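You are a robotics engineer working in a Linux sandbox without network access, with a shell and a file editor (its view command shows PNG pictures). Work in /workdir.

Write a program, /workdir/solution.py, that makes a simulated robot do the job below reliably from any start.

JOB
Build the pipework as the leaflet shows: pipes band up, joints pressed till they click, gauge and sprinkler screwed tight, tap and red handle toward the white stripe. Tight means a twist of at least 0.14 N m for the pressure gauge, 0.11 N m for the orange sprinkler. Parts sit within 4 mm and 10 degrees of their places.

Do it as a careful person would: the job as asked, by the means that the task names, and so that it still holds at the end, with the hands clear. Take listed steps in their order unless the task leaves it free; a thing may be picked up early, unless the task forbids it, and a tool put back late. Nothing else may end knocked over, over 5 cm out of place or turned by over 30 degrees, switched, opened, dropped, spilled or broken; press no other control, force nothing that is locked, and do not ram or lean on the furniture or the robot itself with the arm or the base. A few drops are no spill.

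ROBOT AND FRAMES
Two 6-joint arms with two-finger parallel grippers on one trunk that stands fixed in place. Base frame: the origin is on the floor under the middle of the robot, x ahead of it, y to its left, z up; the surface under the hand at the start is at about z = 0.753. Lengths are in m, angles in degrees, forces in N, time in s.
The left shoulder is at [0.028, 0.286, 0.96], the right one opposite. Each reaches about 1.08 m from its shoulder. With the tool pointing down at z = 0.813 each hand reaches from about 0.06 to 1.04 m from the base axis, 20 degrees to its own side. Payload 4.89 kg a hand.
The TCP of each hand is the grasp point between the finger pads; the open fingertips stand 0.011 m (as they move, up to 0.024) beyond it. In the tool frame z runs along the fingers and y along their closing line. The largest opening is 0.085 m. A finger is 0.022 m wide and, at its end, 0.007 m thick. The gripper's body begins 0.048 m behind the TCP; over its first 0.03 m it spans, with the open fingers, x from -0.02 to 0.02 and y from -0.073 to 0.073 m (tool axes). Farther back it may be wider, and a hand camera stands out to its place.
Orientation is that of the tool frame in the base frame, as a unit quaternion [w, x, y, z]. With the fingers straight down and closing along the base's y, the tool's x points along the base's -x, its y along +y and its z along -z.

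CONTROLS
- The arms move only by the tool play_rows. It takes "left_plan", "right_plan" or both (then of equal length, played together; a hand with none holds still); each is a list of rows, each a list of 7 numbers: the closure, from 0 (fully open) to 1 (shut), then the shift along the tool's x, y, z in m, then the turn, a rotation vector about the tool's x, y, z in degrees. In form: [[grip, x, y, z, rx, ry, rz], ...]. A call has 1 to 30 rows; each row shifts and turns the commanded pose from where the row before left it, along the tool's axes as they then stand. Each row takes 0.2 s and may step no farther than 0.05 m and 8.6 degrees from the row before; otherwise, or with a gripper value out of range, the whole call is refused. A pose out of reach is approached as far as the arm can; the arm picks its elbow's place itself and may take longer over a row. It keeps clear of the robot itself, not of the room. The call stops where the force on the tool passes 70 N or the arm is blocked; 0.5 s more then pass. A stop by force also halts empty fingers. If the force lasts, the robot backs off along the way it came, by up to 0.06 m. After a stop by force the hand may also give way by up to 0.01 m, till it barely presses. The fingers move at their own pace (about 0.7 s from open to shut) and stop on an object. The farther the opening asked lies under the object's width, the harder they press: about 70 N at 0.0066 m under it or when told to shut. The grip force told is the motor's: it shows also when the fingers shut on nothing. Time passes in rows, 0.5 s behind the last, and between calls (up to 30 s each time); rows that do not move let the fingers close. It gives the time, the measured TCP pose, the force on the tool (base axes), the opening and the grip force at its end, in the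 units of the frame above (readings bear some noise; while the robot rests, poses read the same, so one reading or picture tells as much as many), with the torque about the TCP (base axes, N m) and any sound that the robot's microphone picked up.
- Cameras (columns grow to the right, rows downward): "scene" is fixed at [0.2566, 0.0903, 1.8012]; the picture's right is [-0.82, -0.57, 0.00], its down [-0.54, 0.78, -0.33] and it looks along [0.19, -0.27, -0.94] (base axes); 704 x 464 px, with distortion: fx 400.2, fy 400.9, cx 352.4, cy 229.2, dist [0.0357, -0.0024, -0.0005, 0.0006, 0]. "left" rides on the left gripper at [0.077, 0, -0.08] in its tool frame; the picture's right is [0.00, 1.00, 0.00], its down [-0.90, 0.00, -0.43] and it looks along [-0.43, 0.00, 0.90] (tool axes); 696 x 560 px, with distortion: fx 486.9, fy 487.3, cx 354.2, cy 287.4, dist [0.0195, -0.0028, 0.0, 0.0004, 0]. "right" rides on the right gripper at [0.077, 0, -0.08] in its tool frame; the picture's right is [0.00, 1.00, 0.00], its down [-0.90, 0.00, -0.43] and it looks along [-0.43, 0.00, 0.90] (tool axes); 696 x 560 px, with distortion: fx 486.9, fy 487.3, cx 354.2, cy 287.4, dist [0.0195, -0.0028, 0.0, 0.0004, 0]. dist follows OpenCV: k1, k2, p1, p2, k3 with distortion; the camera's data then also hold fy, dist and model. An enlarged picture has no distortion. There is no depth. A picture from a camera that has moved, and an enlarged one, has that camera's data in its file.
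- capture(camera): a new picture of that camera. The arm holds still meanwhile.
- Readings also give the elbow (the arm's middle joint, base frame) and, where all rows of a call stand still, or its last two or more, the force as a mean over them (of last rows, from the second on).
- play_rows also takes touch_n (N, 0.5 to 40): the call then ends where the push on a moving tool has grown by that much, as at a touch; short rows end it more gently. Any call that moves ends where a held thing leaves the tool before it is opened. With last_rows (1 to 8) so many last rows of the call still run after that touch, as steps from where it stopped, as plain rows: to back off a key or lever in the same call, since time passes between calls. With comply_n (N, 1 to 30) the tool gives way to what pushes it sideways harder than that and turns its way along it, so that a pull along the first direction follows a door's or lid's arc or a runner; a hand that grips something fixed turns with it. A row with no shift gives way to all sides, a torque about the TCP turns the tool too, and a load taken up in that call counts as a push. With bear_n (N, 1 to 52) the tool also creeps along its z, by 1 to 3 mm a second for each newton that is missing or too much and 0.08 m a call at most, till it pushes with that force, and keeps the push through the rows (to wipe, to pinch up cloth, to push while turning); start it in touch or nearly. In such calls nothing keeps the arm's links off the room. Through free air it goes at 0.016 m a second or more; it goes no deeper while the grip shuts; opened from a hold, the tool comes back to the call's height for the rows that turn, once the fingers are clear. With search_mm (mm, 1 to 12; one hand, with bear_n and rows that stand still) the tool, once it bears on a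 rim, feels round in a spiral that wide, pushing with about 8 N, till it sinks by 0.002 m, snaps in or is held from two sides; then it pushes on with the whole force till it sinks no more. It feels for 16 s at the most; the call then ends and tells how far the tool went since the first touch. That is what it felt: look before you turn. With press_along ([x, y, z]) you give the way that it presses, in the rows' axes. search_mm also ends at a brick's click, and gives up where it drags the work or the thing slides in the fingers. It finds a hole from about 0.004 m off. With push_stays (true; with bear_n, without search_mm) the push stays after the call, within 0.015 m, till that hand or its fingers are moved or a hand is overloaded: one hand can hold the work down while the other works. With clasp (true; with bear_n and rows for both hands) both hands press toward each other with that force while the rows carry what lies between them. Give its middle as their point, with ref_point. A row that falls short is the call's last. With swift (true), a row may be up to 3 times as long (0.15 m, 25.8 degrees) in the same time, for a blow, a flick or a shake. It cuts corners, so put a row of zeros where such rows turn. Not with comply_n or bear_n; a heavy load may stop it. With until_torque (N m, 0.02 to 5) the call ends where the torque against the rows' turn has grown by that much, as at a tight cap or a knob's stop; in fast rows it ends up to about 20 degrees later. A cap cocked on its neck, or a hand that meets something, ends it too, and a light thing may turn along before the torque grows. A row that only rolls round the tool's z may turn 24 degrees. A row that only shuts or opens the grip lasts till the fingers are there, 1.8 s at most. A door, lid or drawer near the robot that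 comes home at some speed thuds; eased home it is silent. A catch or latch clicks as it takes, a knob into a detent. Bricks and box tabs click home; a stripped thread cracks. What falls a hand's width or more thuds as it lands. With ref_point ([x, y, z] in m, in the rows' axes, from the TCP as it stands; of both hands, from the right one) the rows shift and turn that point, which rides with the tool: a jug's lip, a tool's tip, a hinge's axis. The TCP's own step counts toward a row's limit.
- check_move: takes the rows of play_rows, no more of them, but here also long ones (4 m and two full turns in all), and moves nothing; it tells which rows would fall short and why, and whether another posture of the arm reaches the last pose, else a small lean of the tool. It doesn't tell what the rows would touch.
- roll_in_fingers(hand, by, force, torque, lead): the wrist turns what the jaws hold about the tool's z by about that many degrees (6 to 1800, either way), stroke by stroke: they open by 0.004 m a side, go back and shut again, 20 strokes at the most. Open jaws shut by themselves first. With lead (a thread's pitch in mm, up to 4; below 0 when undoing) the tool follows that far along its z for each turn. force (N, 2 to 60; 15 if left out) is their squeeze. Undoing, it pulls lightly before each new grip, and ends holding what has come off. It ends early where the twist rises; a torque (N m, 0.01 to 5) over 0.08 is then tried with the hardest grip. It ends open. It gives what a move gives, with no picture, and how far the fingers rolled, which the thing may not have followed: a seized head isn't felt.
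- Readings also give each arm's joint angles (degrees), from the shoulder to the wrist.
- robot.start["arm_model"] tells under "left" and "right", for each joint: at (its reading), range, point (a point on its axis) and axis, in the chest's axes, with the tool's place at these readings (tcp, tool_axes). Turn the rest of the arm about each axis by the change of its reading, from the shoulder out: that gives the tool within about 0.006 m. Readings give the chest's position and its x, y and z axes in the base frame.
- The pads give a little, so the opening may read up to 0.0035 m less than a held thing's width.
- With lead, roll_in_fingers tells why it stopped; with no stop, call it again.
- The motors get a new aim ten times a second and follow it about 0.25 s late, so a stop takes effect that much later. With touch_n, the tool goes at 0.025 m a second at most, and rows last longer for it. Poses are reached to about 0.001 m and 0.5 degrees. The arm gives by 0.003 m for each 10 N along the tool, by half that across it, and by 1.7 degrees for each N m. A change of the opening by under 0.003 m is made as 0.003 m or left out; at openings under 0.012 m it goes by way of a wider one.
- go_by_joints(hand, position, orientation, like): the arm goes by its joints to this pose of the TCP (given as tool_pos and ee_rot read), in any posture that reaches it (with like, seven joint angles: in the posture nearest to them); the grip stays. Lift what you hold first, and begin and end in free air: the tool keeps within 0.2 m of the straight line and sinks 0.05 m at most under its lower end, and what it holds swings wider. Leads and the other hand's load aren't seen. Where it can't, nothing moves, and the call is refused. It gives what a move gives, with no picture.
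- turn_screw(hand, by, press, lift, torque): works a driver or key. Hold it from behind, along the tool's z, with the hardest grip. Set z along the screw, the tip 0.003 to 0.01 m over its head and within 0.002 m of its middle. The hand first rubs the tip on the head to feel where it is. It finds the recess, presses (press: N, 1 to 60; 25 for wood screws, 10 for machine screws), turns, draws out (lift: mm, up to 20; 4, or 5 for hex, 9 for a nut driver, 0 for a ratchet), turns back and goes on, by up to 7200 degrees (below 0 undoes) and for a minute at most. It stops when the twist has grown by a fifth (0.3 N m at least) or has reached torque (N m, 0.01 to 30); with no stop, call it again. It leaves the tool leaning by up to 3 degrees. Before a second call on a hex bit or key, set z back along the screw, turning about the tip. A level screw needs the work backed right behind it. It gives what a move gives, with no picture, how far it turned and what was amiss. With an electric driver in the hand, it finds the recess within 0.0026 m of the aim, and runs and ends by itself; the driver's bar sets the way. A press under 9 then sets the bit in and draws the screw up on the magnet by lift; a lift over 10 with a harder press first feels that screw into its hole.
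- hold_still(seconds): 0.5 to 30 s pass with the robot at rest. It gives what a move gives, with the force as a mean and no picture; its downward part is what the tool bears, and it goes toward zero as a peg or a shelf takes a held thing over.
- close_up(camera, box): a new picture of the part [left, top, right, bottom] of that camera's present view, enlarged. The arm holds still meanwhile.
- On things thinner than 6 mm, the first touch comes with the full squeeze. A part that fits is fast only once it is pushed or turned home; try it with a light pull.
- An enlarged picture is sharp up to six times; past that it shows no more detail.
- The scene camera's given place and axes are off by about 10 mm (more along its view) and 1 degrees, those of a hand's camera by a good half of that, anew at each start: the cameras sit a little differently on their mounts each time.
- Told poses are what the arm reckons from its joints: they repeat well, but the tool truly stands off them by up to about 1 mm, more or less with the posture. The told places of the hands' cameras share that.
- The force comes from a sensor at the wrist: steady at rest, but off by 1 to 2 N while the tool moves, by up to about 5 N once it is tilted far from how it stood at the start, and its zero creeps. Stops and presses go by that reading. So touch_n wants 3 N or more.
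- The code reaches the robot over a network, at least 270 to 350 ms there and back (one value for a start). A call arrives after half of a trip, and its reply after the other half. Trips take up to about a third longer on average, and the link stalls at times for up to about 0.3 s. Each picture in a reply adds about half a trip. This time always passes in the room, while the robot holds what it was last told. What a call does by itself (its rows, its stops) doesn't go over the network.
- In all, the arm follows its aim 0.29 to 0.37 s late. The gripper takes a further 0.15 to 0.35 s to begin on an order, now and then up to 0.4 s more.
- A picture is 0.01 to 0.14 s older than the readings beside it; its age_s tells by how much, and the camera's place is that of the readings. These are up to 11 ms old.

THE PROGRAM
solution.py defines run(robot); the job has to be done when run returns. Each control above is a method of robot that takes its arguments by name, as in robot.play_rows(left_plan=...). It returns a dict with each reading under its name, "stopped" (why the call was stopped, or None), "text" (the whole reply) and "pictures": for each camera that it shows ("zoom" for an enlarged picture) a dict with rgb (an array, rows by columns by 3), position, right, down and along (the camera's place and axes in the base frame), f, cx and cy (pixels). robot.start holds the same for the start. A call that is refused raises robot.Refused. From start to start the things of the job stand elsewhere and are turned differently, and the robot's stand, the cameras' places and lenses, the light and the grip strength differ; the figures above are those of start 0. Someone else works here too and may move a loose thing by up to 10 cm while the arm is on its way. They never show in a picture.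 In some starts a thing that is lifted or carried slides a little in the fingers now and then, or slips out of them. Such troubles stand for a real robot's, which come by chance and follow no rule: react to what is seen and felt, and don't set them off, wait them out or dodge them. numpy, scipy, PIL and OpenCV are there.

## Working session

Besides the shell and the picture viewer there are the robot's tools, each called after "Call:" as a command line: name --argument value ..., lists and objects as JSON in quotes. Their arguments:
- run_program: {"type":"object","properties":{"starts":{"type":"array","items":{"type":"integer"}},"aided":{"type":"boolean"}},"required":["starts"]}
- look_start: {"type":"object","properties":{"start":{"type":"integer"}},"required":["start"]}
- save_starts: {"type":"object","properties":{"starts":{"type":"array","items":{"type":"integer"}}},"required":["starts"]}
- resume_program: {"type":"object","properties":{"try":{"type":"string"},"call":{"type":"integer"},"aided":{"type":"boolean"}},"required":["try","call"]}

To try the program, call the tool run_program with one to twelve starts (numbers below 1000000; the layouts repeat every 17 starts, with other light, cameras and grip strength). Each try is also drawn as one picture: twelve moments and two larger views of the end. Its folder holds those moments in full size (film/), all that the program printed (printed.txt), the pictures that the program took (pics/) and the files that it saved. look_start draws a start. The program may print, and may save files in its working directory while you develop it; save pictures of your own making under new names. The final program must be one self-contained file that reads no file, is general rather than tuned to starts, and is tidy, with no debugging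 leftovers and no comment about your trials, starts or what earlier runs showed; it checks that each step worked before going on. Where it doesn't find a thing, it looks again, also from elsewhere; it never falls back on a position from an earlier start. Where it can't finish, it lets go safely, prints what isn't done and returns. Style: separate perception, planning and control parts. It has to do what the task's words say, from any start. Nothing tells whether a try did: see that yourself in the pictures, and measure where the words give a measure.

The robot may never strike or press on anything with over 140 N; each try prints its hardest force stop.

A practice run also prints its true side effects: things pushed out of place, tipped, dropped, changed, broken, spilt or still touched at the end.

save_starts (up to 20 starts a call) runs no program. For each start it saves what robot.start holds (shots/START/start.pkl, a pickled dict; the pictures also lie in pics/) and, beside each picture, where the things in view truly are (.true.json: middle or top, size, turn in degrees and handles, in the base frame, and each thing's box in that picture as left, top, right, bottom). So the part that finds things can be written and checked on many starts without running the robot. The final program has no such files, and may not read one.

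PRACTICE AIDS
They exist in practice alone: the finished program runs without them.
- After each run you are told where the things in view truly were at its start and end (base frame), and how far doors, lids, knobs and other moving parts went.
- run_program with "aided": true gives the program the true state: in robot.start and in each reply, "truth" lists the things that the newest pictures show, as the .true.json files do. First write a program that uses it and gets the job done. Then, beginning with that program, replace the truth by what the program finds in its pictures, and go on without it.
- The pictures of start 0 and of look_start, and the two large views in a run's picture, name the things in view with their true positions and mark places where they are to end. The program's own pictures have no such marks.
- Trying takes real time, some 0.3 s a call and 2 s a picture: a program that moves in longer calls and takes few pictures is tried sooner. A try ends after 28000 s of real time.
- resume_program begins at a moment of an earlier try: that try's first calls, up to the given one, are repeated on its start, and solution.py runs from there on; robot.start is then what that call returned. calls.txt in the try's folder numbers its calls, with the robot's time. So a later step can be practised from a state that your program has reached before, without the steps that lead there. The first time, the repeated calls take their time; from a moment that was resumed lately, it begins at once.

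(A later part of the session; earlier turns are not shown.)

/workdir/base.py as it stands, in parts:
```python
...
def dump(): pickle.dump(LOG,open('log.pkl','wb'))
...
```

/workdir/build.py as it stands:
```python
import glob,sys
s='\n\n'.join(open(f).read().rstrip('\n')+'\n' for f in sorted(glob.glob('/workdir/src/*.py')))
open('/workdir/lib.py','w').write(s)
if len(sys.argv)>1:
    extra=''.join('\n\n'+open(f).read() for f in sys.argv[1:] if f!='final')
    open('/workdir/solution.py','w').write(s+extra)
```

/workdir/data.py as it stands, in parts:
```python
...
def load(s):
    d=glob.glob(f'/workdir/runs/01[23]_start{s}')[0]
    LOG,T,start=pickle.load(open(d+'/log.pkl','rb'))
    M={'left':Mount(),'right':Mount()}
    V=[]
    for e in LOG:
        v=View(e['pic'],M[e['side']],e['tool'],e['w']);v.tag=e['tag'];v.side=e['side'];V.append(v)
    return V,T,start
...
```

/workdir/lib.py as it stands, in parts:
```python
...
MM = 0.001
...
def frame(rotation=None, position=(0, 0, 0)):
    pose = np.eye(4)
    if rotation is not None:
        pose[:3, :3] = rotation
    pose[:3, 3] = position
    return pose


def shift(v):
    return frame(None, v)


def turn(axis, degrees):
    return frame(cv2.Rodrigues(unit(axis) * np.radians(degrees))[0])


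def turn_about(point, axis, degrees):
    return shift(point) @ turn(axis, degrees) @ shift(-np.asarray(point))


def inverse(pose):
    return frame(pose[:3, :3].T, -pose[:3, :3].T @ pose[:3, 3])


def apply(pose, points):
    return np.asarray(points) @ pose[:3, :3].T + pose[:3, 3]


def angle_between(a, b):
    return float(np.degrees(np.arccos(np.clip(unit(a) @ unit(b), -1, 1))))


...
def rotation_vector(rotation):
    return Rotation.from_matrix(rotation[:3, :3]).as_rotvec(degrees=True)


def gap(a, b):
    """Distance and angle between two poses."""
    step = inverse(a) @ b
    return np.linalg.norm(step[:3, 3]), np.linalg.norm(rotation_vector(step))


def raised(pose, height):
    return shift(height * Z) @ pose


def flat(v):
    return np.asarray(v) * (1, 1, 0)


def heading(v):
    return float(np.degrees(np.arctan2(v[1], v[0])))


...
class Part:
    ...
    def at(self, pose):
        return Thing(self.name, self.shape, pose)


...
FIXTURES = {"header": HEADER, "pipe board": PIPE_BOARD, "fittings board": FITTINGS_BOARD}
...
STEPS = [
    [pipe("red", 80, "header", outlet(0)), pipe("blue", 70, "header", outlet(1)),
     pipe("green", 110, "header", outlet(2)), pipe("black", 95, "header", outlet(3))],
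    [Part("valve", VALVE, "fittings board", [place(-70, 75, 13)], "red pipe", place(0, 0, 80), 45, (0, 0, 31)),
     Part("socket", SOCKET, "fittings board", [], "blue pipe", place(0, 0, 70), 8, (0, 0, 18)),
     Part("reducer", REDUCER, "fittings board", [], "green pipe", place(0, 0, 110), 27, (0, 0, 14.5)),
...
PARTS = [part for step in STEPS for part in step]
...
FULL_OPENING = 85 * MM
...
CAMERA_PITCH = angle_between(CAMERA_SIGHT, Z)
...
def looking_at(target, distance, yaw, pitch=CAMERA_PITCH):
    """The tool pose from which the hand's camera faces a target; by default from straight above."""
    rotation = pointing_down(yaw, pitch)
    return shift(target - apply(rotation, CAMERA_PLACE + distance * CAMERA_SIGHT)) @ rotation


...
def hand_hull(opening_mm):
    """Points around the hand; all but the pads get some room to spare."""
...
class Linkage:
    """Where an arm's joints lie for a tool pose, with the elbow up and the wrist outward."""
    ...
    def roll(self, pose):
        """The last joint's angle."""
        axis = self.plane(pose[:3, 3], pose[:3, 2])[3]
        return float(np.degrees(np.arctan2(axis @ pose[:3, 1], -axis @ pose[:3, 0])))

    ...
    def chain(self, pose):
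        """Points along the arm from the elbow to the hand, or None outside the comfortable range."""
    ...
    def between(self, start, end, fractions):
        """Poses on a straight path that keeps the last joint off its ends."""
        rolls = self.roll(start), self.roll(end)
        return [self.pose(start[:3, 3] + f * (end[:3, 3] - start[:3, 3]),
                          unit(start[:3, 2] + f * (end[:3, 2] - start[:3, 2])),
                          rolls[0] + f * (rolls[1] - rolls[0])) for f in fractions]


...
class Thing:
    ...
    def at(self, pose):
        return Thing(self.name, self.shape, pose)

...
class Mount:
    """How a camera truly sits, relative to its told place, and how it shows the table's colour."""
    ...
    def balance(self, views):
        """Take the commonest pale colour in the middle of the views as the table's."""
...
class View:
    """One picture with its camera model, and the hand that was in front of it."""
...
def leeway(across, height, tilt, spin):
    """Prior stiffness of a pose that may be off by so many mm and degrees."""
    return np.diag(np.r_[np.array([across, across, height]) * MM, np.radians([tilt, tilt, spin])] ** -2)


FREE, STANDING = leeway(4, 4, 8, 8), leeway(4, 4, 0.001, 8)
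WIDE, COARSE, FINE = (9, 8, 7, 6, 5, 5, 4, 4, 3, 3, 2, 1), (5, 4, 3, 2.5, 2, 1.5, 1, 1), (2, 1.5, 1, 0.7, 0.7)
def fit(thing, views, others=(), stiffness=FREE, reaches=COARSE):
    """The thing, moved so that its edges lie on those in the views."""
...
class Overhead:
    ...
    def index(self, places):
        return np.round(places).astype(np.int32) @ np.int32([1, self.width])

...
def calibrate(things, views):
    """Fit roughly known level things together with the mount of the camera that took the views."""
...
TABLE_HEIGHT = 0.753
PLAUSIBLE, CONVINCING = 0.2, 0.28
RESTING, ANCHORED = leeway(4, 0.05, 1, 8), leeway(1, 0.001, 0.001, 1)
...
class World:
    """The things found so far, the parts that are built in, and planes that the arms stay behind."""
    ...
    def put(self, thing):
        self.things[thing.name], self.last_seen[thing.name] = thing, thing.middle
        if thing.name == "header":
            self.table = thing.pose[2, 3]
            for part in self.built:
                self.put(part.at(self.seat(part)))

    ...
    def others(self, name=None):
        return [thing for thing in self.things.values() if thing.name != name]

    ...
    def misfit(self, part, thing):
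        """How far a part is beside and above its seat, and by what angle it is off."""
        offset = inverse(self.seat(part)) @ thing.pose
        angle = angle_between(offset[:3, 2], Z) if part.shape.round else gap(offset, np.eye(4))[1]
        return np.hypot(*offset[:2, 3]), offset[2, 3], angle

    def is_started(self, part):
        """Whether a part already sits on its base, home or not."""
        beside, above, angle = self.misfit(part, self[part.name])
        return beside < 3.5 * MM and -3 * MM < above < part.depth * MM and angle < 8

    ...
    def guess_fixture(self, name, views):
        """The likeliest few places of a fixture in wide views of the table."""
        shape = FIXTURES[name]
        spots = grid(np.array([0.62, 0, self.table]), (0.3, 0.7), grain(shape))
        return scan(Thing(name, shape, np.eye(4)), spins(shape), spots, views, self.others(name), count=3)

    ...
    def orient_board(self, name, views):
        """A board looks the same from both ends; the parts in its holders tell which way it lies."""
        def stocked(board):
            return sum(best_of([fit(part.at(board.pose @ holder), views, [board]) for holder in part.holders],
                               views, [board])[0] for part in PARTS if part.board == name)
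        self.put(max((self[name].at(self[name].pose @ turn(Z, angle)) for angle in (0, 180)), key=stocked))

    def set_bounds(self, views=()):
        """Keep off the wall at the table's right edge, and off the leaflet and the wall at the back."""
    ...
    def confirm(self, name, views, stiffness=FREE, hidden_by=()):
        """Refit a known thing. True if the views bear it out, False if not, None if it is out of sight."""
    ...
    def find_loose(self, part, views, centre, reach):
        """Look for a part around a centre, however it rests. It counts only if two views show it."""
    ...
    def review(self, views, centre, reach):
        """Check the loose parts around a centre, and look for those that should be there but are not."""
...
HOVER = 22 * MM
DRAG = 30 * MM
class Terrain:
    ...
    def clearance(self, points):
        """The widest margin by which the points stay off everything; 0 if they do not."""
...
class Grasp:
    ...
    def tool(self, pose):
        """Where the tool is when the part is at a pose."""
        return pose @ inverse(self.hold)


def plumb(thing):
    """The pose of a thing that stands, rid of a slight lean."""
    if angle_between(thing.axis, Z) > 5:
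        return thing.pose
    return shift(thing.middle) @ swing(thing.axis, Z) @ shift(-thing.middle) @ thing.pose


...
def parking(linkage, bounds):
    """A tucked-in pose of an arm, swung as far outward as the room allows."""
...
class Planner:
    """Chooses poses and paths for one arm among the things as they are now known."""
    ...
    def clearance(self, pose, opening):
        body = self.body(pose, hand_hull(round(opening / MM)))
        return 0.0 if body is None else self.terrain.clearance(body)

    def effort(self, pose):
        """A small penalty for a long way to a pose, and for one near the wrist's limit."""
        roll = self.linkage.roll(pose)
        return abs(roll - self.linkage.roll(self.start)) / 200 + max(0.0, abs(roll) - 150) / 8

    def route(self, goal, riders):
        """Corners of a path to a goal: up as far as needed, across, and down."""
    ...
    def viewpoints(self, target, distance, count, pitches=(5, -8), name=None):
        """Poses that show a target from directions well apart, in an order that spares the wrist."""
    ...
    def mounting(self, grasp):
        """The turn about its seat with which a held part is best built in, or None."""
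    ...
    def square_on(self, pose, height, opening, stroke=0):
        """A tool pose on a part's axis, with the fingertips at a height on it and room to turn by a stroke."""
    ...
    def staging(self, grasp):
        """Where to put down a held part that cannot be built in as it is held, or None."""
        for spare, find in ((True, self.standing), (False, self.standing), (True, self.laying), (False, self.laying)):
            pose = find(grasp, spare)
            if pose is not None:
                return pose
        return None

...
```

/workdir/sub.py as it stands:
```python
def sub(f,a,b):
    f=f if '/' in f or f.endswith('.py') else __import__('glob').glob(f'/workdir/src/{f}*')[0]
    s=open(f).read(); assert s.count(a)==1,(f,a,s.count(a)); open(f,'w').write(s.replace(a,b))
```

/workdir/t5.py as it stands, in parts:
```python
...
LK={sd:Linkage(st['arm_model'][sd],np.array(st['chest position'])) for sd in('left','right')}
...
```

```bash
cd /workdir && export OMP_NUM_THREADS=1 && cat > src/60_arm.py <<'E'
# ======================================================================================
# Control: the arms
# ======================================================================================


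class Setback(Exception):
    """A step did not work as planned; it may work when tried afresh."""


class Arm:
    """Moves one hand, and keeps its latest readings, the pose it was last told and what it holds."""

    GIVE = np.array([0.15, 0.15, 0.36]) * MM

    def __init__(self, robot, side):
        self.robot, self.side, self.mount = robot, side, Mount()
        self.linkage = Linkage(robot.start["arm_model"][side], np.array(robot.start["chest position"]))
        self.closure, self.grasp, self.clicked, self.zero = 0.0, None, False, np.zeros(3)
        self.read(robot.start)
        self.aim = self.pose

    def read(self, reply):
        side = self.side
        rotation = Rotation.from_quat(np.roll(reply[f"{side}_ee_rot"], -1)).as_matrix()
        self.pose = frame(rotation, reply[f"{side}_tool_pos"])
        self.opening = reply[f"{side}_width"]
        self.force = np.array(reply[f"{side}_force"]) - self.zero
        self.stopped = reply["stopped"] or ""
        self.clicked |= bool(re.search("snap|click", str(reply.get("heard", ""))))

    @property
    def position(self):
        return self.pose[:3, 3]

    @property
    def held(self):
        return self.grasp.part.at(self.pose @ self.grasp.hold)

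    @property
    def riders(self):
        """Points around the hand and what it holds, in the tool frame."""
        hand = hand_hull(round(max(self.opening, (1 - self.closure) * FULL_OPENING) / MM))
        return np.r_[hand, apply(self.grasp.hold, self.grasp.part.shape.hull)] if self.grasp else hand

    def play(self, poses, **options):
        """Send the hand through the poses, a row each. False if that was cut short."""
        for first in range(0, len(poses), 30):
            rows = []
            for pose in poses[first:first + 30]:
                step = inverse(self.aim) @ pose
                rows.append([self.closure, *step[:3, 3].tolist(), *rotation_vector(step).tolist()])
                self.aim = pose
            self.read(self.robot.play_rows(**{f"{self.side}_plan": rows}, **options))
            if self.stopped:
                self.aim = self.pose
                break
        if self.grasp and ("left the tool" in self.stopped or self.opening < self.grasp.width / 2):
            name, self.grasp = self.grasp.part.name, None
            raise Setback(f"the {name} slipped out of the fingers")
        return not self.stopped

    def glide(self, start, end, stride):
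        """Row poses from start to end that speed up and slow down gently."""
        swing_angle = angle_between(start[:3, 2], end[:3, 2])
        angle = abs(self.linkage.roll(end) - self.linkage.roll(start)) + swing_angle
        for count in itertools.count(max(1, int(angle / 30))):
            time = np.arange(1, count + 1) / count
            poses = self.linkage.between(start, end, time - 0.06 * np.sin(2 * np.pi * time))
            steps = np.array([gap(a, b) for a, b in zip([start] + poses, poses)])
            if (steps.max(0) <= (stride, 8.4)).all():
                return poses

    def move(self, *targets, stride=0.048, tolerance=3 * MM):
        """Go through free air by way of some poses, and take out what the arm lags at the end."""
        for _ in range(2):
            poses = [pose for start, end in zip((self.aim, *targets), targets)
                     for pose in self.glide(start, end, stride) + [end]]
            if not self.play(poses):
                raise Setback(f"the {self.side} hand was stopped: {self.stopped}")
            self.aim, targets = self.pose, targets[-1:]
            distance, angle = gap(self.pose, targets[0])
            if max(distance, angle * MM) < tolerance:
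                return
        if distance > 8 * MM or angle > 3:
            raise Setback(f"the {self.side} hand fell short")

    def rise(self, height):
        self.move(raised(self.pose, height), stride=0.014)

    def tare(self):
        self.zero, self.force = self.zero + self.force, np.zeros(3)

    def feel(self, way, force, step=5 * MM):
        """Shift the hand until it meets that much resistance. True if it did."""
        count = max(1, int(np.ceil(np.linalg.norm(way) / step)))
        return not self.play([shift(way * (k + 1) / count) @ self.aim for k in range(count)], touch_n=force)

    def bear(self, force, direction, poses, **options):
        """Push in a direction with a steady force through some rows."""
        self.play(poses, bear_n=force, press_along=(direction @ self.aim[:3, :3]).tolist(), **options)
        self.aim = self.pose

    def ease_off(self):
        """Give way until the hand no longer presses on anything."""
        for _ in range(3):
            if np.linalg.norm(self.force) > 4:
                give = self.GIVE * (self.force @ self.pose[:3, :3])
                self.play([self.aim @ shift(share * give) for share in (0.5, 1, 1)])
        self.aim = self.pose

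    def want_opening(self, opening):
        self.closure = float(np.clip(1 - opening / FULL_OPENING, 0, 1))

    def set_opening(self, opening):
        self.want_opening(opening)
        self.play([self.aim] * 2)

    def release(self):
        """Let go of the held part, and give it as it then sits."""
        self.ease_off()
        thing, opening, self.grasp = self.held, self.grasp.opening, None
        self.set_opening(opening)
        return thing

    def screw_in(self, torque):
        """Turn what is between the fingers. True once it takes that much twist."""
        self.read(self.robot.roll_in_fingers(hand=self.side, by=1440, force=30, torque=torque, lead=1.8))
        self.aim = self.pose
        self.want_opening(self.opening)
        return "twist" in self.stopped

    def look(self):
        picture = self.robot.capture(camera=self.side)["pictures"][self.side]
        return View(picture, self.mount, self.pose, self.opening)


class Rig:
    """Both arms, moved along planned paths with the idle one out of the way."""

    def __init__(self, robot, world):
        self.world, self.left, self.right = world, Arm(robot, "left"), Arm(robot, "right")
        self.active = self.left

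    def partner(self, arm):
        return self.right if arm is self.left else self.left

    def arms_by_nearness(self, point):
        return sorted((self.left, self.right), key=lambda arm: np.linalg.norm(arm.linkage.root - point))

    def planner(self, arm, without=None):
        return Planner(self.world, arm.linkage, self.partner(arm).linkage, arm.pose, without)

    def go(self, arm, goal):
        self.active = arm
        arm.move(*self.planner(arm).route(goal, arm.riders))

    def park(self, arm):
        goal = parking(arm.linkage, self.world.bounds)
        if gap(arm.pose, goal)[0] > 0.015:
            self.go(arm, goal)

    def travel(self, arm, goal):
        self.park(self.partner(arm))
        self.go(arm, goal)

    def look_from(self, arm, poses):
        views = []
        for pose in poses:
            self.travel(arm, pose)
            if not arm.grasp and arm.closure > 0:
                arm.set_opening(FULL_OPENING)
            views.append(arm.look())
        return views

    def look_around(self, arm, target, distance, count, **options):
        return self.look_from(arm, self.planner(arm).viewpoints(target, distance, count, **options))
E
cat > src/65_scout.py <<'E'
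# ======================================================================================
# Control: looking for things
# ======================================================================================

# Points of the table that the left and the right hand look at first, and if need be next.
SURVEYS = [([(0.6, 0.4), (0.6, 0.15)], [(0.55, -0.25), (0.6, -0.05)]),
           ([(0.52, 0.48), (0.7, 0.25)], [(0.68, -0.22), (0.5, 0.0)])]


class Scout:
    """Carries the cameras to where they show what has to be known."""

    def __init__(self, rig):
        self.rig, self.world = rig, rig.world

    def survey(self):
        """Find the header and the boards, calibrate both cameras on them, and find the parts."""
        for targets in SURVEYS:
            try:
                guesses = self.overview(targets)
                self.settle_in(self.rig.right, "fittings board", guesses)
                self.settle_in(self.rig.left, "pipe board", {**guesses, "header": [self.world["header"]]})
                return
            except Setback as setback:
                print(f"Looking again: {setback}.")
        raise Setback("the header and the boards were not found")

    def overview(self, targets):
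        """Rough guesses of where each fixture is."""
        views, guesses = [], {}
        for arm, points in zip((self.rig.left, self.rig.right), targets):
            own = self.rig.look_from(arm, [looking_at(np.r_[point, TABLE_HEIGHT], 0.55, 0) for point in points])
            arm.mount.balance(own)
            views += own
        self.world.things.clear()
        for name in FIXTURES:
            guesses[name] = self.world.guess_fixture(name, views)
            self.world.put(guesses[name][0])
        self.world.set_bounds()
        return guesses

    def find_fixture(self, arm, guesses):
        """Check guesses of a fixture's place from above, and give the view that shows it."""
        for guess in guesses:
            for view in self.rig.look_around(arm, guess.middle, 0.42, 1, pitches=(CAMERA_PITCH, 10)):
                if self.world.find_fixture(guess, view):
                    return view
        raise Setback(f"the {guesses[0].name} was not found")

    def settle_in(self, arm, board, guesses):
        """Calibrate an arm's camera on the header and a board, and find that board's parts."""
        rig, world = self.rig, self.world
        views = [self.find_fixture(arm, guesses["header"])]
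        views += rig.look_around(arm, world["header"].middle, 0.3, 3, pitches=(-5, 8))
        board_views = [self.find_fixture(arm, guesses[board])]
        centre = world[board].middle - 0.03 * X
        board_views += rig.look_around(arm, centre, 0.37, 2, pitches=(0, 10))
        for thing in calibrate([world["header"], world[board]], views + board_views):
            if best_of([thing], views + board_views)[0] < PLAUSIBLE:
                raise Setback(f"the views of the {thing.name} do not agree")
            world.put(thing)
        if board == "fittings board":
            world.orient_board(board, board_views)
            world.set_bounds(board_views)
        world.last_seen.update({part.name: centre for part in PARTS if part.board == board})
        world.review(board_views, centre, 0.23)

    def take_stock(self, centre, arm, reach=0.2):
        """Look afresh at all that is around a place, and give the views."""
        centre = np.r_[centre[:2], self.world.table + 0.04]
        views = self.rig.look_around(arm, centre, 0.36, 3, pitches=(5, 15))
        for name in FIXTURES:
            fixture = self.world[name]
            if np.linalg.norm(fixture.middle - centre) < reach and self.world.confirm(name, views, STANDING) is False:
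                self.world.confirm(name, views + [self.find_fixture(arm, [fixture])], STANDING)
        self.world.review(views, centre, reach)
        return views

    def search(self, part):
        """Look for a missing part where it was last seen, and then all along the table."""
        world, last = self.world, self.world.last_seen[part.name]
        ends = world["pipe board"].middle, world["fittings board"].middle
        row = [ends[0] + share * (ends[1] - ends[0]) + ahead * X
               for share in (-0.25, 0.25, 0.7, 1.15) for ahead in (-0.06, 0.14)]
        for centre in [last] + sorted(row, key=lambda point: np.linalg.norm(point - last)):
            views = self.take_stock(centre, self.rig.arms_by_nearness(centre)[0])
            if part.name in world or (views and world.find_loose(part, views, centre, 0.26)):
                return
        raise Hopeless(f"the {part.name} is nowhere to be seen")

    def examine(self, part, arm):
        """Make sure from close by how a loose part rests."""
        centre = self.world[part.name].middle
        views = self.rig.look_around(arm, centre, 0.21, 2, name=part.name)
        self.world.review(views, centre, 0.09)
        if part.name in self.world:
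            self.world.find_loose(part, views, self.world[part.name].middle, 0.02)
        self.world.doubtful.discard(part.name)
E
cat > src/70_job.py <<'E'
# ======================================================================================
# Control: handling the parts
# ======================================================================================

PRESS_FORCE = 52
TWIST_MARGIN = 2.0
STROKE = 156


class Fitter:
    """The skills: picking a part up, putting it down, and joining it to its base."""

    def __init__(self, rig):
        self.rig, self.world = rig, rig.world

    def approach(self, arm, name, relative, opening):
        """Bring the open hand down around a part, to a pose given in the part's frame."""
        before = self.world[name]
        pose = plumb(before) @ relative
        fingertips = apply(pose, hand_hull(round(opening / MM)))[:, 2].min()
        height = max(before.points[:, 2].max() + 12 * MM - fingertips, 20 * MM)
        arm.want_opening(opening)
        self.rig.travel(arm, raised(pose, height))
        seen = self.world.confirm(name, [arm.look()], RESTING)
        if seen is False or np.linalg.norm(self.world[name].middle - before.middle) > 6 * MM:
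            raise Setback(f"the {name} is not where it was")
        pose = plumb(self.world[name]) @ relative
        arm.move(raised(pose, height - 6 * MM), tolerance=0.4 * MM)
        arm.tare()
        if arm.feel(pose[:3, 3] - arm.position, 6):
            raise Setback(f"the fingers met something on their way to the {name}")

    def pick(self, arm, grasp):
        name = grasp.part.name
        self.approach(arm, name, inverse(grasp.hold), grasp.opening)
        arm.set_opening(0)
        if not -4 * MM < arm.opening - grasp.width < 2.5 * MM:
            arm.set_opening(grasp.opening)
            raise Setback(f"the fingers did not close on the {name} as planned")
        arm.grasp = replace(grasp, hold=inverse(arm.pose) @ plumb(self.world[name]), width=arm.opening)
        self.world.forget(name)
        arm.rise(28 * MM)

    def check_hold(self, arm):
        """See how the held part sits in the fingers, and give the view."""
        view = arm.look()
        held = find_in_hand(arm.held, view)
        if held is not None:
            arm.grasp = replace(arm.grasp, hold=inverse(arm.pose) @ held.pose)
        return view

    def carry(self, arm, pose):
        """Bring the held part to a pose, even if it shifts in the fingers, and give a view from there."""
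        for _ in range(3):
            self.rig.travel(arm, arm.grasp.tool(pose))
            view = self.check_hold(arm)
            distance, angle = gap(arm.pose, arm.grasp.tool(pose))
            if distance < 6 * MM and angle < 4:
                break
            if self.rig.planner(arm).clearance(arm.grasp.tool(raised(pose, -HOVER)), arm.grasp.width) == 0:
                raise Setback(f"the {arm.grasp.part.name} has shifted in the fingers")
        return view

    def set_down(self, arm, pose):
        self.carry(arm, raised(pose, HOVER))
        arm.move(arm.grasp.tool(raised(pose, 6 * MM)), stride=0.01)
        arm.tare()
        arm.feel(-10 * MM * Z, 3.5, step=1.2 * MM)
        thing = arm.release()
        self.world.put(thing.at(shift(flat(thing.middle - thing.at(pose).middle)) @ pose))
        if angle_between(pose[:3, 2], Z) > 10:
            self.world.doubtful.add(thing.name)
        arm.rise(30 * MM)

    def put_on(self, arm, spin):
        """Start the held part on its base; press it home or give it its first quarter turn."""
        part, world = arm.grasp.part, self.world
        view = self.carry(arm, raised(world[part.base].pose @ part.rim @ spin, HOVER))
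        base = world.sight_base(part, view, arm.held)
        if base is None:
            raise Setback(f"the {part.base} is not where it was")
        rim = base.pose @ part.rim @ spin
        down = -rim[:3, 2]

        def depth():
            return (arm.held.pose[:3, 3] - rim[:3, 3]) @ down

        arm.move(arm.grasp.tool(raised(rim, 5 * MM)), stride=0.01, tolerance=0.3 * MM)
        arm.tare()
        arm.clicked = False
        arm.feel((part.depth + 6) * MM * down, 5 if part.twist else 10, step=3 * MM)
        if depth() < 3 * MM:
            arm.ease_off()
            arm.bear(10 if part.twist else 20, down, [arm.aim] * 4, search_mm=4)
        if depth() < 2 * MM:
            raise Setback(f"the {part.name} did not find its way onto the {part.base}")
        if part.twist:
            arm.ease_off()
            foot = arm.held.pose[:3, 3]
            arm.bear(6, down, [turn_about(foot, down, angle) @ arm.aim for angle in range(8, 128, 8)])
        else:
            self.press(arm, down)
        thing = arm.release()
        world.put(thing)
        arm.rise(thing.points[:, 2].max() + 35 * MM - arm.position[2])
        if arm.clicked and not part.twist:
            self.verify(arm, part)

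    @staticmethod
    def press(arm, direction):
        """Push until a joint clicks, or until it gives no more."""
        for _ in range(3):
            before = arm.position
            if not arm.clicked:
                arm.bear(PRESS_FORCE, direction, [arm.aim] * 10)
            if (arm.position - before) @ direction < 0.3 * MM:
                break

    def push_home(self, arm, part):
        """Press a started part home from its top, with shut fingertips."""
        points = part.shape.points
        top = points[np.hypot(*points[:, :2].T) < 15 * MM, 2].max()
        seat = self.world.seat(part)
        home = self.rig.planner(arm, part.name).square_on(seat, top, 0)
        arm.want_opening(0)
        self.rig.travel(arm, raised(home, (part.depth + 6) * MM))
        arm.tare()
        arm.clicked = False
        arm.feel(-(part.depth + 8) * MM * Z, 10)
        self.press(arm, -seat[:3, 2])
        arm.ease_off()
        proud = arm.position[2] - home[2, 3]
        arm.rise(15 * MM)
        arm.set_opening(FULL_OPENING)
        if not arm.clicked and proud > 1.5 * MM:
            raise Setback(f"the {part.name} does not go home")
        self.verify(arm, part)

    def tighten(self, arm, part):
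        """Screw a started part down until it is tight."""
        opening = 2 * np.hypot(*part.shape.points[:, :2].T).max() + 10 * MM
        above = self.world.misfit(part, self.world[part.name])[1]
        pose = self.rig.planner(arm, part.name).square_on(self.world.seat(part), part.tip_height * MM, opening, STROKE)
        self.world.put(part.at(raised(self.world.seat(part), above)))
        self.approach(arm, part.name, inverse(self.world.seat(part)) @ pose, opening)
        tight = arm.screw_in(TWIST_MARGIN * part.twist)
        self.world.put(part.at(self.world.seat(part)))
        arm.rise(part.shape.height + (12 - part.tip_height) * MM)
        if not tight:
            raise Setback(f"the {part.name} is not tight yet")
        self.verify(arm, part)

    def verify(self, arm, part):
        """See that a joined part sits where the leaflet has it."""
        if not self.world.confirm(part.name, [arm.look()], SEATED):
            raise Setback(f"the {part.name} is not to be seen on the {part.base}")
        beside, above, angle = self.world.misfit(part, self.world[part.name])
        if max(beside, abs(above)) > 3 * MM or angle > 9:
            raise Setback(f"the {part.name} does not sit right")
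        self.world.build(part)


# ======================================================================================
# Control: the job
# ======================================================================================


class Job:
    """Works through the leaflet, choosing each move from what is known at that moment."""

    def __init__(self, robot):
        self.world = World()
        self.rig = Rig(robot, self.world)
        self.scout, self.fitter = Scout(self.rig), Fitter(self.rig)

    def do(self):
        self.scout.survey()
        for step in STEPS:
            for move in itertools.count():
                pending = [part for part in step if part not in self.world.built]
                if not pending:
                    break
                if move > 12 + 5 * len(step):
                    raise Hopeless(f"the {pending[0].name} could not be built in")
                try:
                    self.advance(pending)
                except Setback as setback:
                    print(f"Trying afresh: {setback}.")
                    self.recover()

    def advance(self, pending):
        """Make one move toward building in one of some parts."""
        world, rig = self.world, self.rig
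        if rig.active.grasp:
            return self.deliver(rig.active)
        for part in pending:
            if part.name not in world:
                return self.scout.search(part)
            if world.is_started(part):
                return self.finish(part)
        for tactic, rank, part in itertools.product(
                (Planner.direct_grasp, Planner.staging_grasp, Planner.dragging), (0, 1), pending):
            arm = rig.arms_by_nearness(world[part.name].middle)[rank]
            plan = tactic(rig.planner(arm, part.name), part)
            if plan and part.name in world.doubtful:
                return self.scout.examine(part, arm)
            if plan:
                return self.fitter.pick(arm, plan) if isinstance(plan, Grasp) else self.fitter.drag(arm, part, *plan)
        raise Setback(f"there is no way to take the {pending[0].name}")

    def deliver(self, arm):
        """Build in the held part, or else put it down so that it can be taken in a better way."""
        planner = self.rig.planner(arm)
        spin = planner.mounting(arm.grasp)
        if spin is not None:
            return self.fitter.put_on(arm, spin)
        pose = planner.staging(arm.grasp)
        if pose is None:
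            raise Setback(f"there is no room to put down the {arm.grasp.part.name}")
        return self.fitter.set_down(arm, pose)

    def finish(self, part):
        arm = self.rig.arms_by_nearness(self.world[part.name].middle)[0]
        return self.fitter.tighten(arm, part) if part.twist else self.fitter.push_home(arm, part)

    def recover(self):
        """Back off after a setback and see how things stand."""
        arm = self.rig.active
        for part in PARTS:
            if part.name not in self.world and not (arm.grasp and arm.grasp.part is part):
                self.world.last_seen[part.name] = arm.position
        with contextlib.suppress(Setback):
            arm.ease_off()
            arm.rise(30 * MM)
            self.scout.take_stock(arm.position, arm)

    def withdraw(self):
        """Put down what is still held, and take both hands away from the work."""
        arm = self.rig.active
        with contextlib.suppress(Setback):
            pose = self.rig.planner(arm).staging(arm.grasp) if arm.grasp else None
            if pose is not None:
                self.fitter.set_down(arm, pose)
        with contextlib.suppress(Setback):
            if arm.grasp:
                arm.feel((self.world.table - arm.position[2]) * Z, 4)
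                arm.release()
        for arm in (arm, self.rig.partner(arm)):
            with contextlib.suppress(Setback):
                self.rig.park(arm)


def run(robot):
    job = Job(robot)
    try:
        job.do()
    except (Setback, Hopeless, robot.Refused) as reason:
        print(f"Stopping: {reason}.")
    job.withdraw()
    missing = [part.name for part in PARTS if part not in job.world.built]
    print(f"Not built in: {', '.join(missing)}." if missing else "The pipework is built.")
E
python3 - <<'E'
from sub import sub
sub('10','import functools\n','import contextlib\nimport functools\n')
sub('10','import dataclass\n','import dataclass, replace\n')
sub('60','''class Arm:''','''class Hopeless(Exception):
    """The job cannot be finished."""


class Arm:''')
sub('70','''    def check_hold(self''','''    def drag(self, arm, part, pose, way):
        """Draw a hemmed-in part free with the shut fingertips on its back."""
        arm.want_opening(0)
        self.rig.travel(arm, raised(pose, 15 * MM))
        arm.tare()
        if arm.feel(-19 * MM * Z, 3.5, step=1.5 * MM):
            arm.bear(5, -Z, [shift(share * DRAG * way) @ arm.aim for share in np.linspace(0, 1, 13)])
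            arm.ease_off()
        self.world.doubtful.add(part.name)
        arm.rise(20 * MM)

    def check_hold(self''')
sub('40','''        self.things, self.last_seen, self.built, self.bounds = {}, {}, [], []
        self.table = TABLE_HEIGHT
''','''        self.things, self.last_seen, self.doubtful, self.built = {}, {}, set(), []
        self.table, self.bounds = TABLE_HEIGHT, [(-0.53 * Y, -Y)]
''')
sub('40','''RESTING, ANCHORED = leeway(4, 0.05, 1, 8), leeway(1, 0.001, 0.001, 1)''','''RESTING, ANCHORED, SEATED = leeway(4, 0.05, 0.3, 8), leeway(1, 0.001, 0.001, 1), leeway(0.3, 4, 0.3, 8)''')
sub('40','''    def forget(self, name):''','''    def build(self, part):
        self.built.append(part)
        self.put(part.at(self.seat(part)))

    def forget(self, name):''')
sub('40','''            self.put(fit(best, views, others, FREE, FINE))
''','''            self.put(fit(best, views, others, FREE, FINE))
            self.doubtful.add(part.name)
''')
sub('40','''    def find_in_holders(self''','''    def sight_base(self, part, view, held):
        """What a held part goes on, as one view shows it; None if the pipework is not where it was."""
        if self.confirm("header", [view], ANCHORED, [held]) is False:
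            return None
        base = self[part.base]
        seen = fit(base, [view], [*self.others(part.base), held], ANCHORED, FINE)
        return seen if gap(base.pose, seen.pose)[0] < 2 * MM else base

    def find_in_holders(self''')
sub('50','''25 * farther + 40 * bool(hidden) + 12 * self.effort(pose)))''','''25 * farther + 40 * bool(hidden) + 12 * self.effort(pose)
                                + 10 * pitches.index(pitch)))''')
E
cat > dev.py <<'E'
# ---- development add-on: logging only
import pickle, sys, time, traceback
_run = run
_N={'red pipe':'red-banded pipe','blue pipe':'blue-banded pipe','green pipe':'green-banded pipe','black pipe':'black-banded pipe','yellow pipe':'yellow-banded pipe','riser':'thin riser pipe','valve':'white stop valve','tap':'elbow tap','gauge':'pressure gauge','cap':'pipe end cap','socket':'threaded socket','reducer':'white reducer','sprinkler':'orange sprinkler','header':'pipe header'}
class _S: t=0; n=0; T={}; looks=[]; job=None; f=None; score=None
def _log(*a): print(f'{_S.n:3d} {_S.t:5.0f}',*a,file=_S.f,flush=True)
def _f(v,k=1,d=1): return '['+' '.join(f'{x*k:.{d}f}' for x in v)+']'
def _p6(E): return _f(np.r_[E[:3,3]/MM,rotation_vector(E)])
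def _desc(t):
    s=f'{_f(t.middle,1e3)} t{angle_between(t.axis,Z):.0f}'
    q=_S.T.get(_N.get(t.name,t.name))
    if q: s+=f' err{_f(t.middle-q["centre"],1e3)} T{q["tilt"]}'
    return s
class _Robot:
    def __init__(s,r): s.r=r; s.start=r.start; s.Refused=r.Refused
    def __getattr__(s,name):
        def call(**k):
            try: r=getattr(s.r,name)(**k)
            except s.Refused as e: _log('REFUSED',name,e); raise
            _S.n+=1;_S.t=r.get('t',_S.t)
            if name=='capture':
                _S.T={t['name']:t for t in r.get('truth',[])};a=getattr(_S.job.rig,k['camera'])
                _S.looks.append(dict(n=_S.n,side=a.side,pic={x:y for x,y in r['pictures'][a.side].items() if x!='rgb'},tool=a.pose,w=a.opening,err=a.mount.error,hue=a.mount.table_hue,things={n:t.pose for n,t in _S.job.world.things.items()},built=[p.name for p in _S.job.world.built],bounds=_S.job.world.bounds,held=a.grasp and (a.grasp.part.name,a.grasp.hold),T=_S.T))
                pickle.dump(_S.looks,open('looks.pkl','wb'))
                return r
            sd=k.get('hand') or ('left' if 'left_plan' in k else 'right');a=getattr(_S.job.rig,sd)
            o={x:y for x,y in k.items() if 'plan' not in x and x not in('press_along','hand')}
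            _log('   .',sd[0],len(k.get(sd+'_plan',[])),o or '',_f(r[sd+'_tool_pos'],1e3),f'j6 {r[sd+"_joint angles"][6]:.0f} w{r[sd+"_width"]*1e3:.1f}','F',_f(np.array(r[sd+'_force'])-a.zero,1,0),'T',_f(r[sd+'_wrist_torque'],1,2),r['stopped'] or '',r.get('heard',''),'OUT OF REACH' if 'reach' in r['text'] else '', r['text'][:600].replace('\n',' | ') if name!='play_rows' else '')
            return r
        return call
def _wrap(cls,name,before=None,after=None):
    f=getattr(cls,name)
    def g(self,*a,**k):
        if before: _log(name,before(self,*a,**k))
        r=f(self,*a,**k)
        if after: _log(' ',name,after(r,self,*a,**k))
        return r
    setattr(cls,name,g)
_ag=agreement
def agreement(*a):
    _S.score=_ag(*a);return _S.score
_bo=best_of
def best_of(*a):
    r=_bo(*a);_S.score=r[0];return r
def _w(r,w,n): return f'{n} {r} {_S.score or 0:.2f} '+(_desc(w[n]) if n in w else '')
_wrap(World,'confirm',after=lambda r,w,n,*a,**k:_w(r,w,n))
_wrap(World,'find_in_holders',after=lambda r,w,p,*a:_w(r,w,p.name))
_wrap(World,'find_loose',after=lambda r,w,p,*a:_w(r,w,p.name))
_wrap(World,'find_fixture',after=lambda r,w,g,*a:_w(r,w,g.name))
_wrap(World,'set_bounds',after=lambda r,w,*a:f'{_f(w.bounds[0][0],1e3,0)} {heading(w.bounds[0][1]):.0f} d{np.linalg.norm(w.bounds[0][0]-w["fittings board"].pose[:3,3]):.3f}')
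_wrap(World,'sight_base',after=lambda r,w,p,*a:r and _p6(inverse(w[p.base].pose)@r.pose))
_wrap(World,'build',before=lambda w,p:f'{p.name} misfit {_f(np.array(w.misfit(p,w[p.name]))*[1e3,1e3,1])}')
_wrap(Scout,'settle_in',after=lambda r,s,a,*x:f'{a.side} mount {_p6(a.mount.error)} header {_desc(s.world["header"])} {heading(s.world["header"].pose[:3,0]):.1f}')
for _n in ('examine','search'): _wrap(Scout,_n,before=lambda s,p,*a:p.name)
_wrap(Scout,'take_stock',before=lambda s,c,*a:_f(c,1e3,0))
_wrap(Fitter,'pick',before=lambda s,a,g:f'{g.part.name} {a.side} merit {g.merit:.1f} slant {g.slant:.0f} w {g.width*1e3:.1f} open {g.opening*1e3:.0f}')
_wrap(Fitter,'set_down',before=lambda s,a,p:f'{a.grasp.part.name} {_f(p[:3,3],1e3)} t{angle_between(p[:3,2],Z):.0f}')
_wrap(Fitter,'put_on',before=lambda s,a,p:f'{a.grasp.part.name} home tcp z {a.grasp.tool(s.world.seat(a.grasp.part))[2,3]*1e3:.1f}')
for _n in ('drag','tighten','push_home'): _wrap(Fitter,_n,before=lambda s,a,p,*x:f'{p.name} {a.side}')
_fih=find_in_hand
def find_in_hand(e,v):
    r=_fih(e,v);R=v.tool[:3,:3]
    _log('  in hand',e.name,f'{_S.score:.2f}',r and f'mid{_f((r.middle-e.middle)@R,1e3)} foot{_f((r.pose[:3,3]-e.pose[:3,3])@R,1e3)} rot{_f(rotation_vector(r.pose@inverse(e.pose))@R)} {_desc(r)}');return r
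_wrap(Job,'recover',before=lambda j:'SETBACK '+str(sys.exc_info()[1]))
_init=Job.__init__
def _i(s,r): _S.job=s;_init(s,r)
Job.__init__=_i
def run(robot):
    _S.f=open('log.txt','w')
    try: _run(_Robot(robot))
    except Exception: _log(traceback.format_exc()); print('CRASH',traceback.format_exc()[-300:])
    _log('end cpu',time.process_time())
E
python3 build.py dev.py && python3 -c "import solution"
```

```text
(no output)
```

Call:
run_program --starts '[2,4,11]' --aided true

```text
start 2: the program ran to its end; ended at 36 s after 16 calls; force stops 0; side effects: none; picture: runs/014_start2/film.png
truly, at the start (base frame, m): pipe header middle [0.482, 0.054, 0.787], turned 78.0 degrees; red-banded pipe middle [0.455, 0.28, 0.807], turned -65.0 degrees; white stop valve middle [0.611, -0.171, 0.8], turned -82.0 degrees; yellow-banded pipe middle [0.394, 0.407, 0.797], turned -65.0 degrees; elbow tap middle [0.6, -0.308, 0.821], turned -82.0 degrees; blue-banded pipe middle [0.545, 0.323, 0.802], turned -65.0 degrees; threaded socket middle [0.63, -0.239, 0.786], turned -82.0 degrees; pressure gauge middle [0.541, -0.18, 0.787], turned -82.0 degrees; green-banded pipe middle [0.485, 0.45, 0.822], turned -65.0 degrees; white reducer middle [0.496, -0.244, 0.78], turned 165.0 degrees; thin riser pipe middle [0.515, 0.386, 0.804], turned -65.0 degrees; orange sprinkler middle [0.501, -0.349, 0.785], turned 157.0 degrees; black-banded pipe middle [0.424, 0.343, 0.814], turned -65.0 degrees; pipe end cap middle [0.467, -0.19, 0.78], turned -82.0 degrees; pipe board middle [0.47, 0.365, 0.769], turned -65.0 degrees; fittings board middle [0.555, -0.249, 0.781], turned -82.0 degrees
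truly, at the end (base frame, m): pipe header middle [0.482, 0.054, 0.787], turned 78.0 degrees; red-banded pipe middle [0.455, 0.28, 0.807], turned -65.0 degrees; white stop valve middle [0.611, -0.171, 0.8], turned -82.0 degrees; yellow-banded pipe middle [0.394, 0.407, 0.797], turned -65.0 degrees; elbow tap middle [0.6, -0.308, 0.821], turned -82.0 degrees; blue-banded pipe middle [0.545, 0.323, 0.802], turned -65.0 degrees; threaded socket middle [0.63, -0.239, 0.786], turned -82.0 degrees; pressure gauge middle [0.541, -0.18, 0.787], turned -82.0 degrees; green-banded pipe middle [0.485, 0.45, 0.822], turned -65.0 degrees; white reducer middle [0.496, -0.244, 0.78], turned 165.0 degrees; thin riser pipe middle [0.515, 0.386, 0.804], turned -65.0 degrees; orange sprinkler middle [0.501, -0.349, 0.785], turned 157.0 degrees; black-banded pipe middle [0.424, 0.343, 0.814], turned -65.0 degrees; pipe end cap middle [0.467, -0.19, 0.78], turned -82.0 degrees
Looking again: the right hand fell short.
Looking again: the left hand fell short.
Stopping: the header and the boards were not found.
Not built in: red pipe, blue pipe, green pipe, black pipe, valve, socket, reducer, cap, gauge, yellow pipe, riser, sprinkler, tap.

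start 4: the program ran to its end; ended at 40 s after 16 calls; force stops 0; side effects: none; picture: runs/014_start4/film.png
truly, at the start (base frame, m): pipe header middle [0.621, -0.085, 0.786], turned 50.0 degrees; red-banded pipe middle [0.57, 0.151, 0.805], turned -90.0 degrees; white stop valve middle [0.707, -0.322, 0.798], turned -95.0 degrees; yellow-banded pipe middle [0.57, 0.291, 0.795], turned -90.0 degrees; elbow tap middle [0.667, -0.454, 0.819], turned -95.0 degrees; blue-banded pipe middle [0.67, 0.151, 0.8], turned -90.0 degrees; threaded socket middle [0.54, -0.47, 0.781], turned -151.0 degrees; pressure gauge middle [0.637, -0.316, 0.786], turned -95.0 degrees; green-banded pipe middle [0.67, 0.291, 0.82], turned -90.0 degrees; white reducer middle [0.456, -0.413, 0.768], turned -162.0 degrees; thin riser pipe middle [0.67, 0.221, 0.803], turned -90.0 degrees; orange sprinkler middle [0.503, -0.33, 0.772], turned -108.0 degrees; black-banded pipe middle [0.57, 0.221, 0.813], turned -90.0 degrees; pipe end cap middle [0.563, -0.31, 0.778], turned -95.0 degrees; fittings board middle [0.637, -0.386, 0.779], turned -95.0 degrees; pipe board middle [0.62, 0.221, 0.768], turned -90.0 degrees
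truly, at the end (base frame, m): pipe header middle [0.621, -0.085, 0.786], turned 50.0 degrees; red-banded pipe middle [0.57, 0.151, 0.805], turned -90.0 degrees; white stop valve middle [0.707, -0.322, 0.798], turned -95.0 degrees; yellow-banded pipe middle [0.57, 0.291, 0.795], turned -90.0 degrees; elbow tap middle [0.667, -0.454, 0.819], turned -95.0 degrees; blue-banded pipe middle [0.67, 0.151, 0.8], turned -90.0 degrees; threaded socket middle [0.54, -0.47, 0.781], turned -151.0 degrees; pressure gauge middle [0.637, -0.316, 0.786], turned -95.0 degrees; green-banded pipe middle [0.67, 0.291, 0.82], turned -90.0 degrees; white reducer middle [0.456, -0.413, 0.768], turned -162.0 degrees; thin riser pipe middle [0.67, 0.221, 0.803], turned -90.0 degrees; orange sprinkler middle [0.503, -0.33, 0.772], turned -108.0 degrees; black-banded pipe middle [0.57, 0.221, 0.813], turned -90.0 degrees; pipe end cap middle [0.563, -0.31, 0.778], turned -95.0 degrees
Looking again: the right hand fell short.
Looking again: the left hand fell short.
Stopping: the header and the boards were not found.
Not built in: red pipe, blue pipe, green pipe, black pipe, valve, socket, reducer, cap, gauge, yellow pipe, riser, sprinkler, tap.

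start 11: the program ran to its end; ended at 37 s after 16 calls; force stops 0; side effects: none; picture: runs/014_start11/film.png
truly, at the start (base frame, m): pipe header middle [0.625, 0.101, 0.785], turned 153.0 degrees; red-banded pipe middle [0.511, 0.309, 0.804], turned -71.0 degrees; white stop valve middle [0.716, -0.114, 0.797], turned -78.0 degrees; yellow-banded pipe middle [0.465, 0.441, 0.794], turned -71.0 degrees; elbow tap middle [0.714, -0.252, 0.818], turned -78.0 degrees; blue-banded pipe middle [0.605, 0.342, 0.799], turned -71.0 degrees; threaded socket middle [0.529, -0.219, 0.773], turned 118.0 degrees; pressure gauge middle [0.647, -0.128, 0.785], turned -78.0 degrees; green-banded pipe middle [0.559, 0.474, 0.819], turned -71.0 degrees; white reducer middle [0.588, -0.211, 0.778], turned -144.0 degrees; thin riser pipe middle [0.582, 0.408, 0.802], turned -71.0 degrees; orange sprinkler middle [0.513, -0.287, 0.768], turned -81.0 degrees; black-banded pipe middle [0.488, 0.375, 0.812], turned -71.0 degrees; pipe end cap middle [0.573, -0.144, 0.777], turned -78.0 degrees; pipe board middle [0.535, 0.391, 0.767], turned -71.0 degrees; fittings board middle [0.666, -0.196, 0.778], turned -78.0 degrees
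truly, at the end (base frame, m): pipe header middle [0.625, 0.101, 0.785], turned 153.0 degrees; red-banded pipe middle [0.511, 0.309, 0.804], turned -71.0 degrees; white stop valve middle [0.716, -0.114, 0.797], turned -78.0 degrees; yellow-banded pipe middle [0.465, 0.441, 0.794], turned -71.0 degrees; elbow tap middle [0.714, -0.252, 0.818], turned -78.0 degrees; blue-banded pipe middle [0.605, 0.342, 0.799], turned -71.0 degrees; threaded socket middle [0.529, -0.219, 0.773], turned 118.0 degrees; pressure gauge middle [0.647, -0.128, 0.785], turned -78.0 degrees; green-banded pipe middle [0.559, 0.474, 0.819], turned -71.0 degrees; white reducer middle [0.588, -0.211, 0.778], turned -144.0 degrees; thin riser pipe middle [0.582, 0.408, 0.802], turned -71.0 degrees; orange sprinkler middle [0.513, -0.287, 0.768], turned -81.0 degrees; black-banded pipe middle [0.488, 0.375, 0.812], turned -71.0 degrees; pipe end cap middle [0.573, -0.144, 0.777], turned -78.0 degrees
Looking again: the right hand fell short.
Looking again: the left hand fell short.
Stopping: the header and the boards were not found.
Not built in: red pipe, blue pipe, green pipe, black pipe, valve, socket, reducer, cap, gauge, yellow pipe, riser, sprinkler, tap.
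```

```bash
cd /workdir && cut -c1-200 runs/014_start2/log.txt
```

```text
  1     3    . r 11  [368.8 -314.2 1200.0] j6 -1 w85.1 F [0 -0 -0] T [0.03 0.02 -0.01]    
  2     5    . l 7  [635.0 400.6 1197.6] j6 -9 w85.1 F [0 1 0] T [-0.18 0.04 0.13]    
  4     9    . l 9  [635.4 149.5 1197.7] j6 10 w85.1 F [0 1 0] T [-0.19 0.06 0.14]    
  6    13    . l 13  [381.3 471.0 1200.2] j6 -2 w85.1 F [0 -0 0] T [0.07 0.00 0.00]    
  7    16    . r 8  [584.3 -249.5 1197.9] j6 3 w85.1 F [-1 -1 -1] T [0.08 -0.02 -0.05]    
  9    20    . r 14  [628.6 -49.9 1188.5] j6 16 w85.1 F [-1 -0 -1] T [0.05 -0.03 -0.02]   OUT OF REACH 
 10    21    . r 2  [629.0 -50.3 1187.8] j6 16 w85.1 F [-1 -0 -1] T [0.00 -0.01 0.00]   OUT OF REACH 
 11    24    . r 12  [367.8 -314.0 1200.5] j6 -1 w85.1 F [-0 0 -0] T [-0.03 0.00 0.00]    
 12    27    . l 8  [555.6 480.4 1197.5] j6 -17 w85.1 F [-0 1 0] T [-0.18 0.02 0.13]    
 14    31    . l 14  [712.7 250.2 1189.4] j6 0 w85.1 F [0 1 -0] T [-0.19 0.04 0.11]   OUT OF REACH 
 15    32    . l 2  [712.5 250.4 1189.1] j6 0 w85.1 F [1 1 0] T [-0.14 0.11 0.11]   OUT OF REACH 
 16    36    . l 13  [382.2 471.7 1200.6] j6 -1 w85.1 F [0 -0 -0] T [0.05 0.07 0.01]    
 16    36 end cpu 0.884395937
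```

```bash
cd /workdir && export OMP_NUM_THREADS=1 && python3 - <<'E'
from t5 import *
V,T,s=load(2);print([(v.side,v.tool[:3,3].round(2),round(angle_between(v.tool[:3,2],-Z))) for v in V if v.tag=='survey'])
for pitch in (25,18,15):
  print(pitch,[[LK[sd].chain(looking_at(np.r_[p,.753],.55,0,pitch)) is not None for sd,ps in zip(LK,t) for p in ps] for t in SURVEYS])
E
python3 - <<'E'
import sys;sys.path.insert(0,'/workdir')
from sub import sub
sub('65','0.55, 0) for','0.55, 0, 16) for')
E
python3 build.py dev.py
```

```text
[('left', array([0.63, 0.4 , 1.2 ]), 25), ('left', array([0.62, 0.05, 1.22]), 5), ('right', array([ 0.58, -0.25,  1.2 ]), 25), ('right', array([ 0.62, -0.15,  1.22]), 5)]
25 [[True, True, True, False], [True, False, False, True]]
18 [[True, True, True, True], [True, True, True, True]]
15 [[True, True, True, True], [True, True, True, True]]
```

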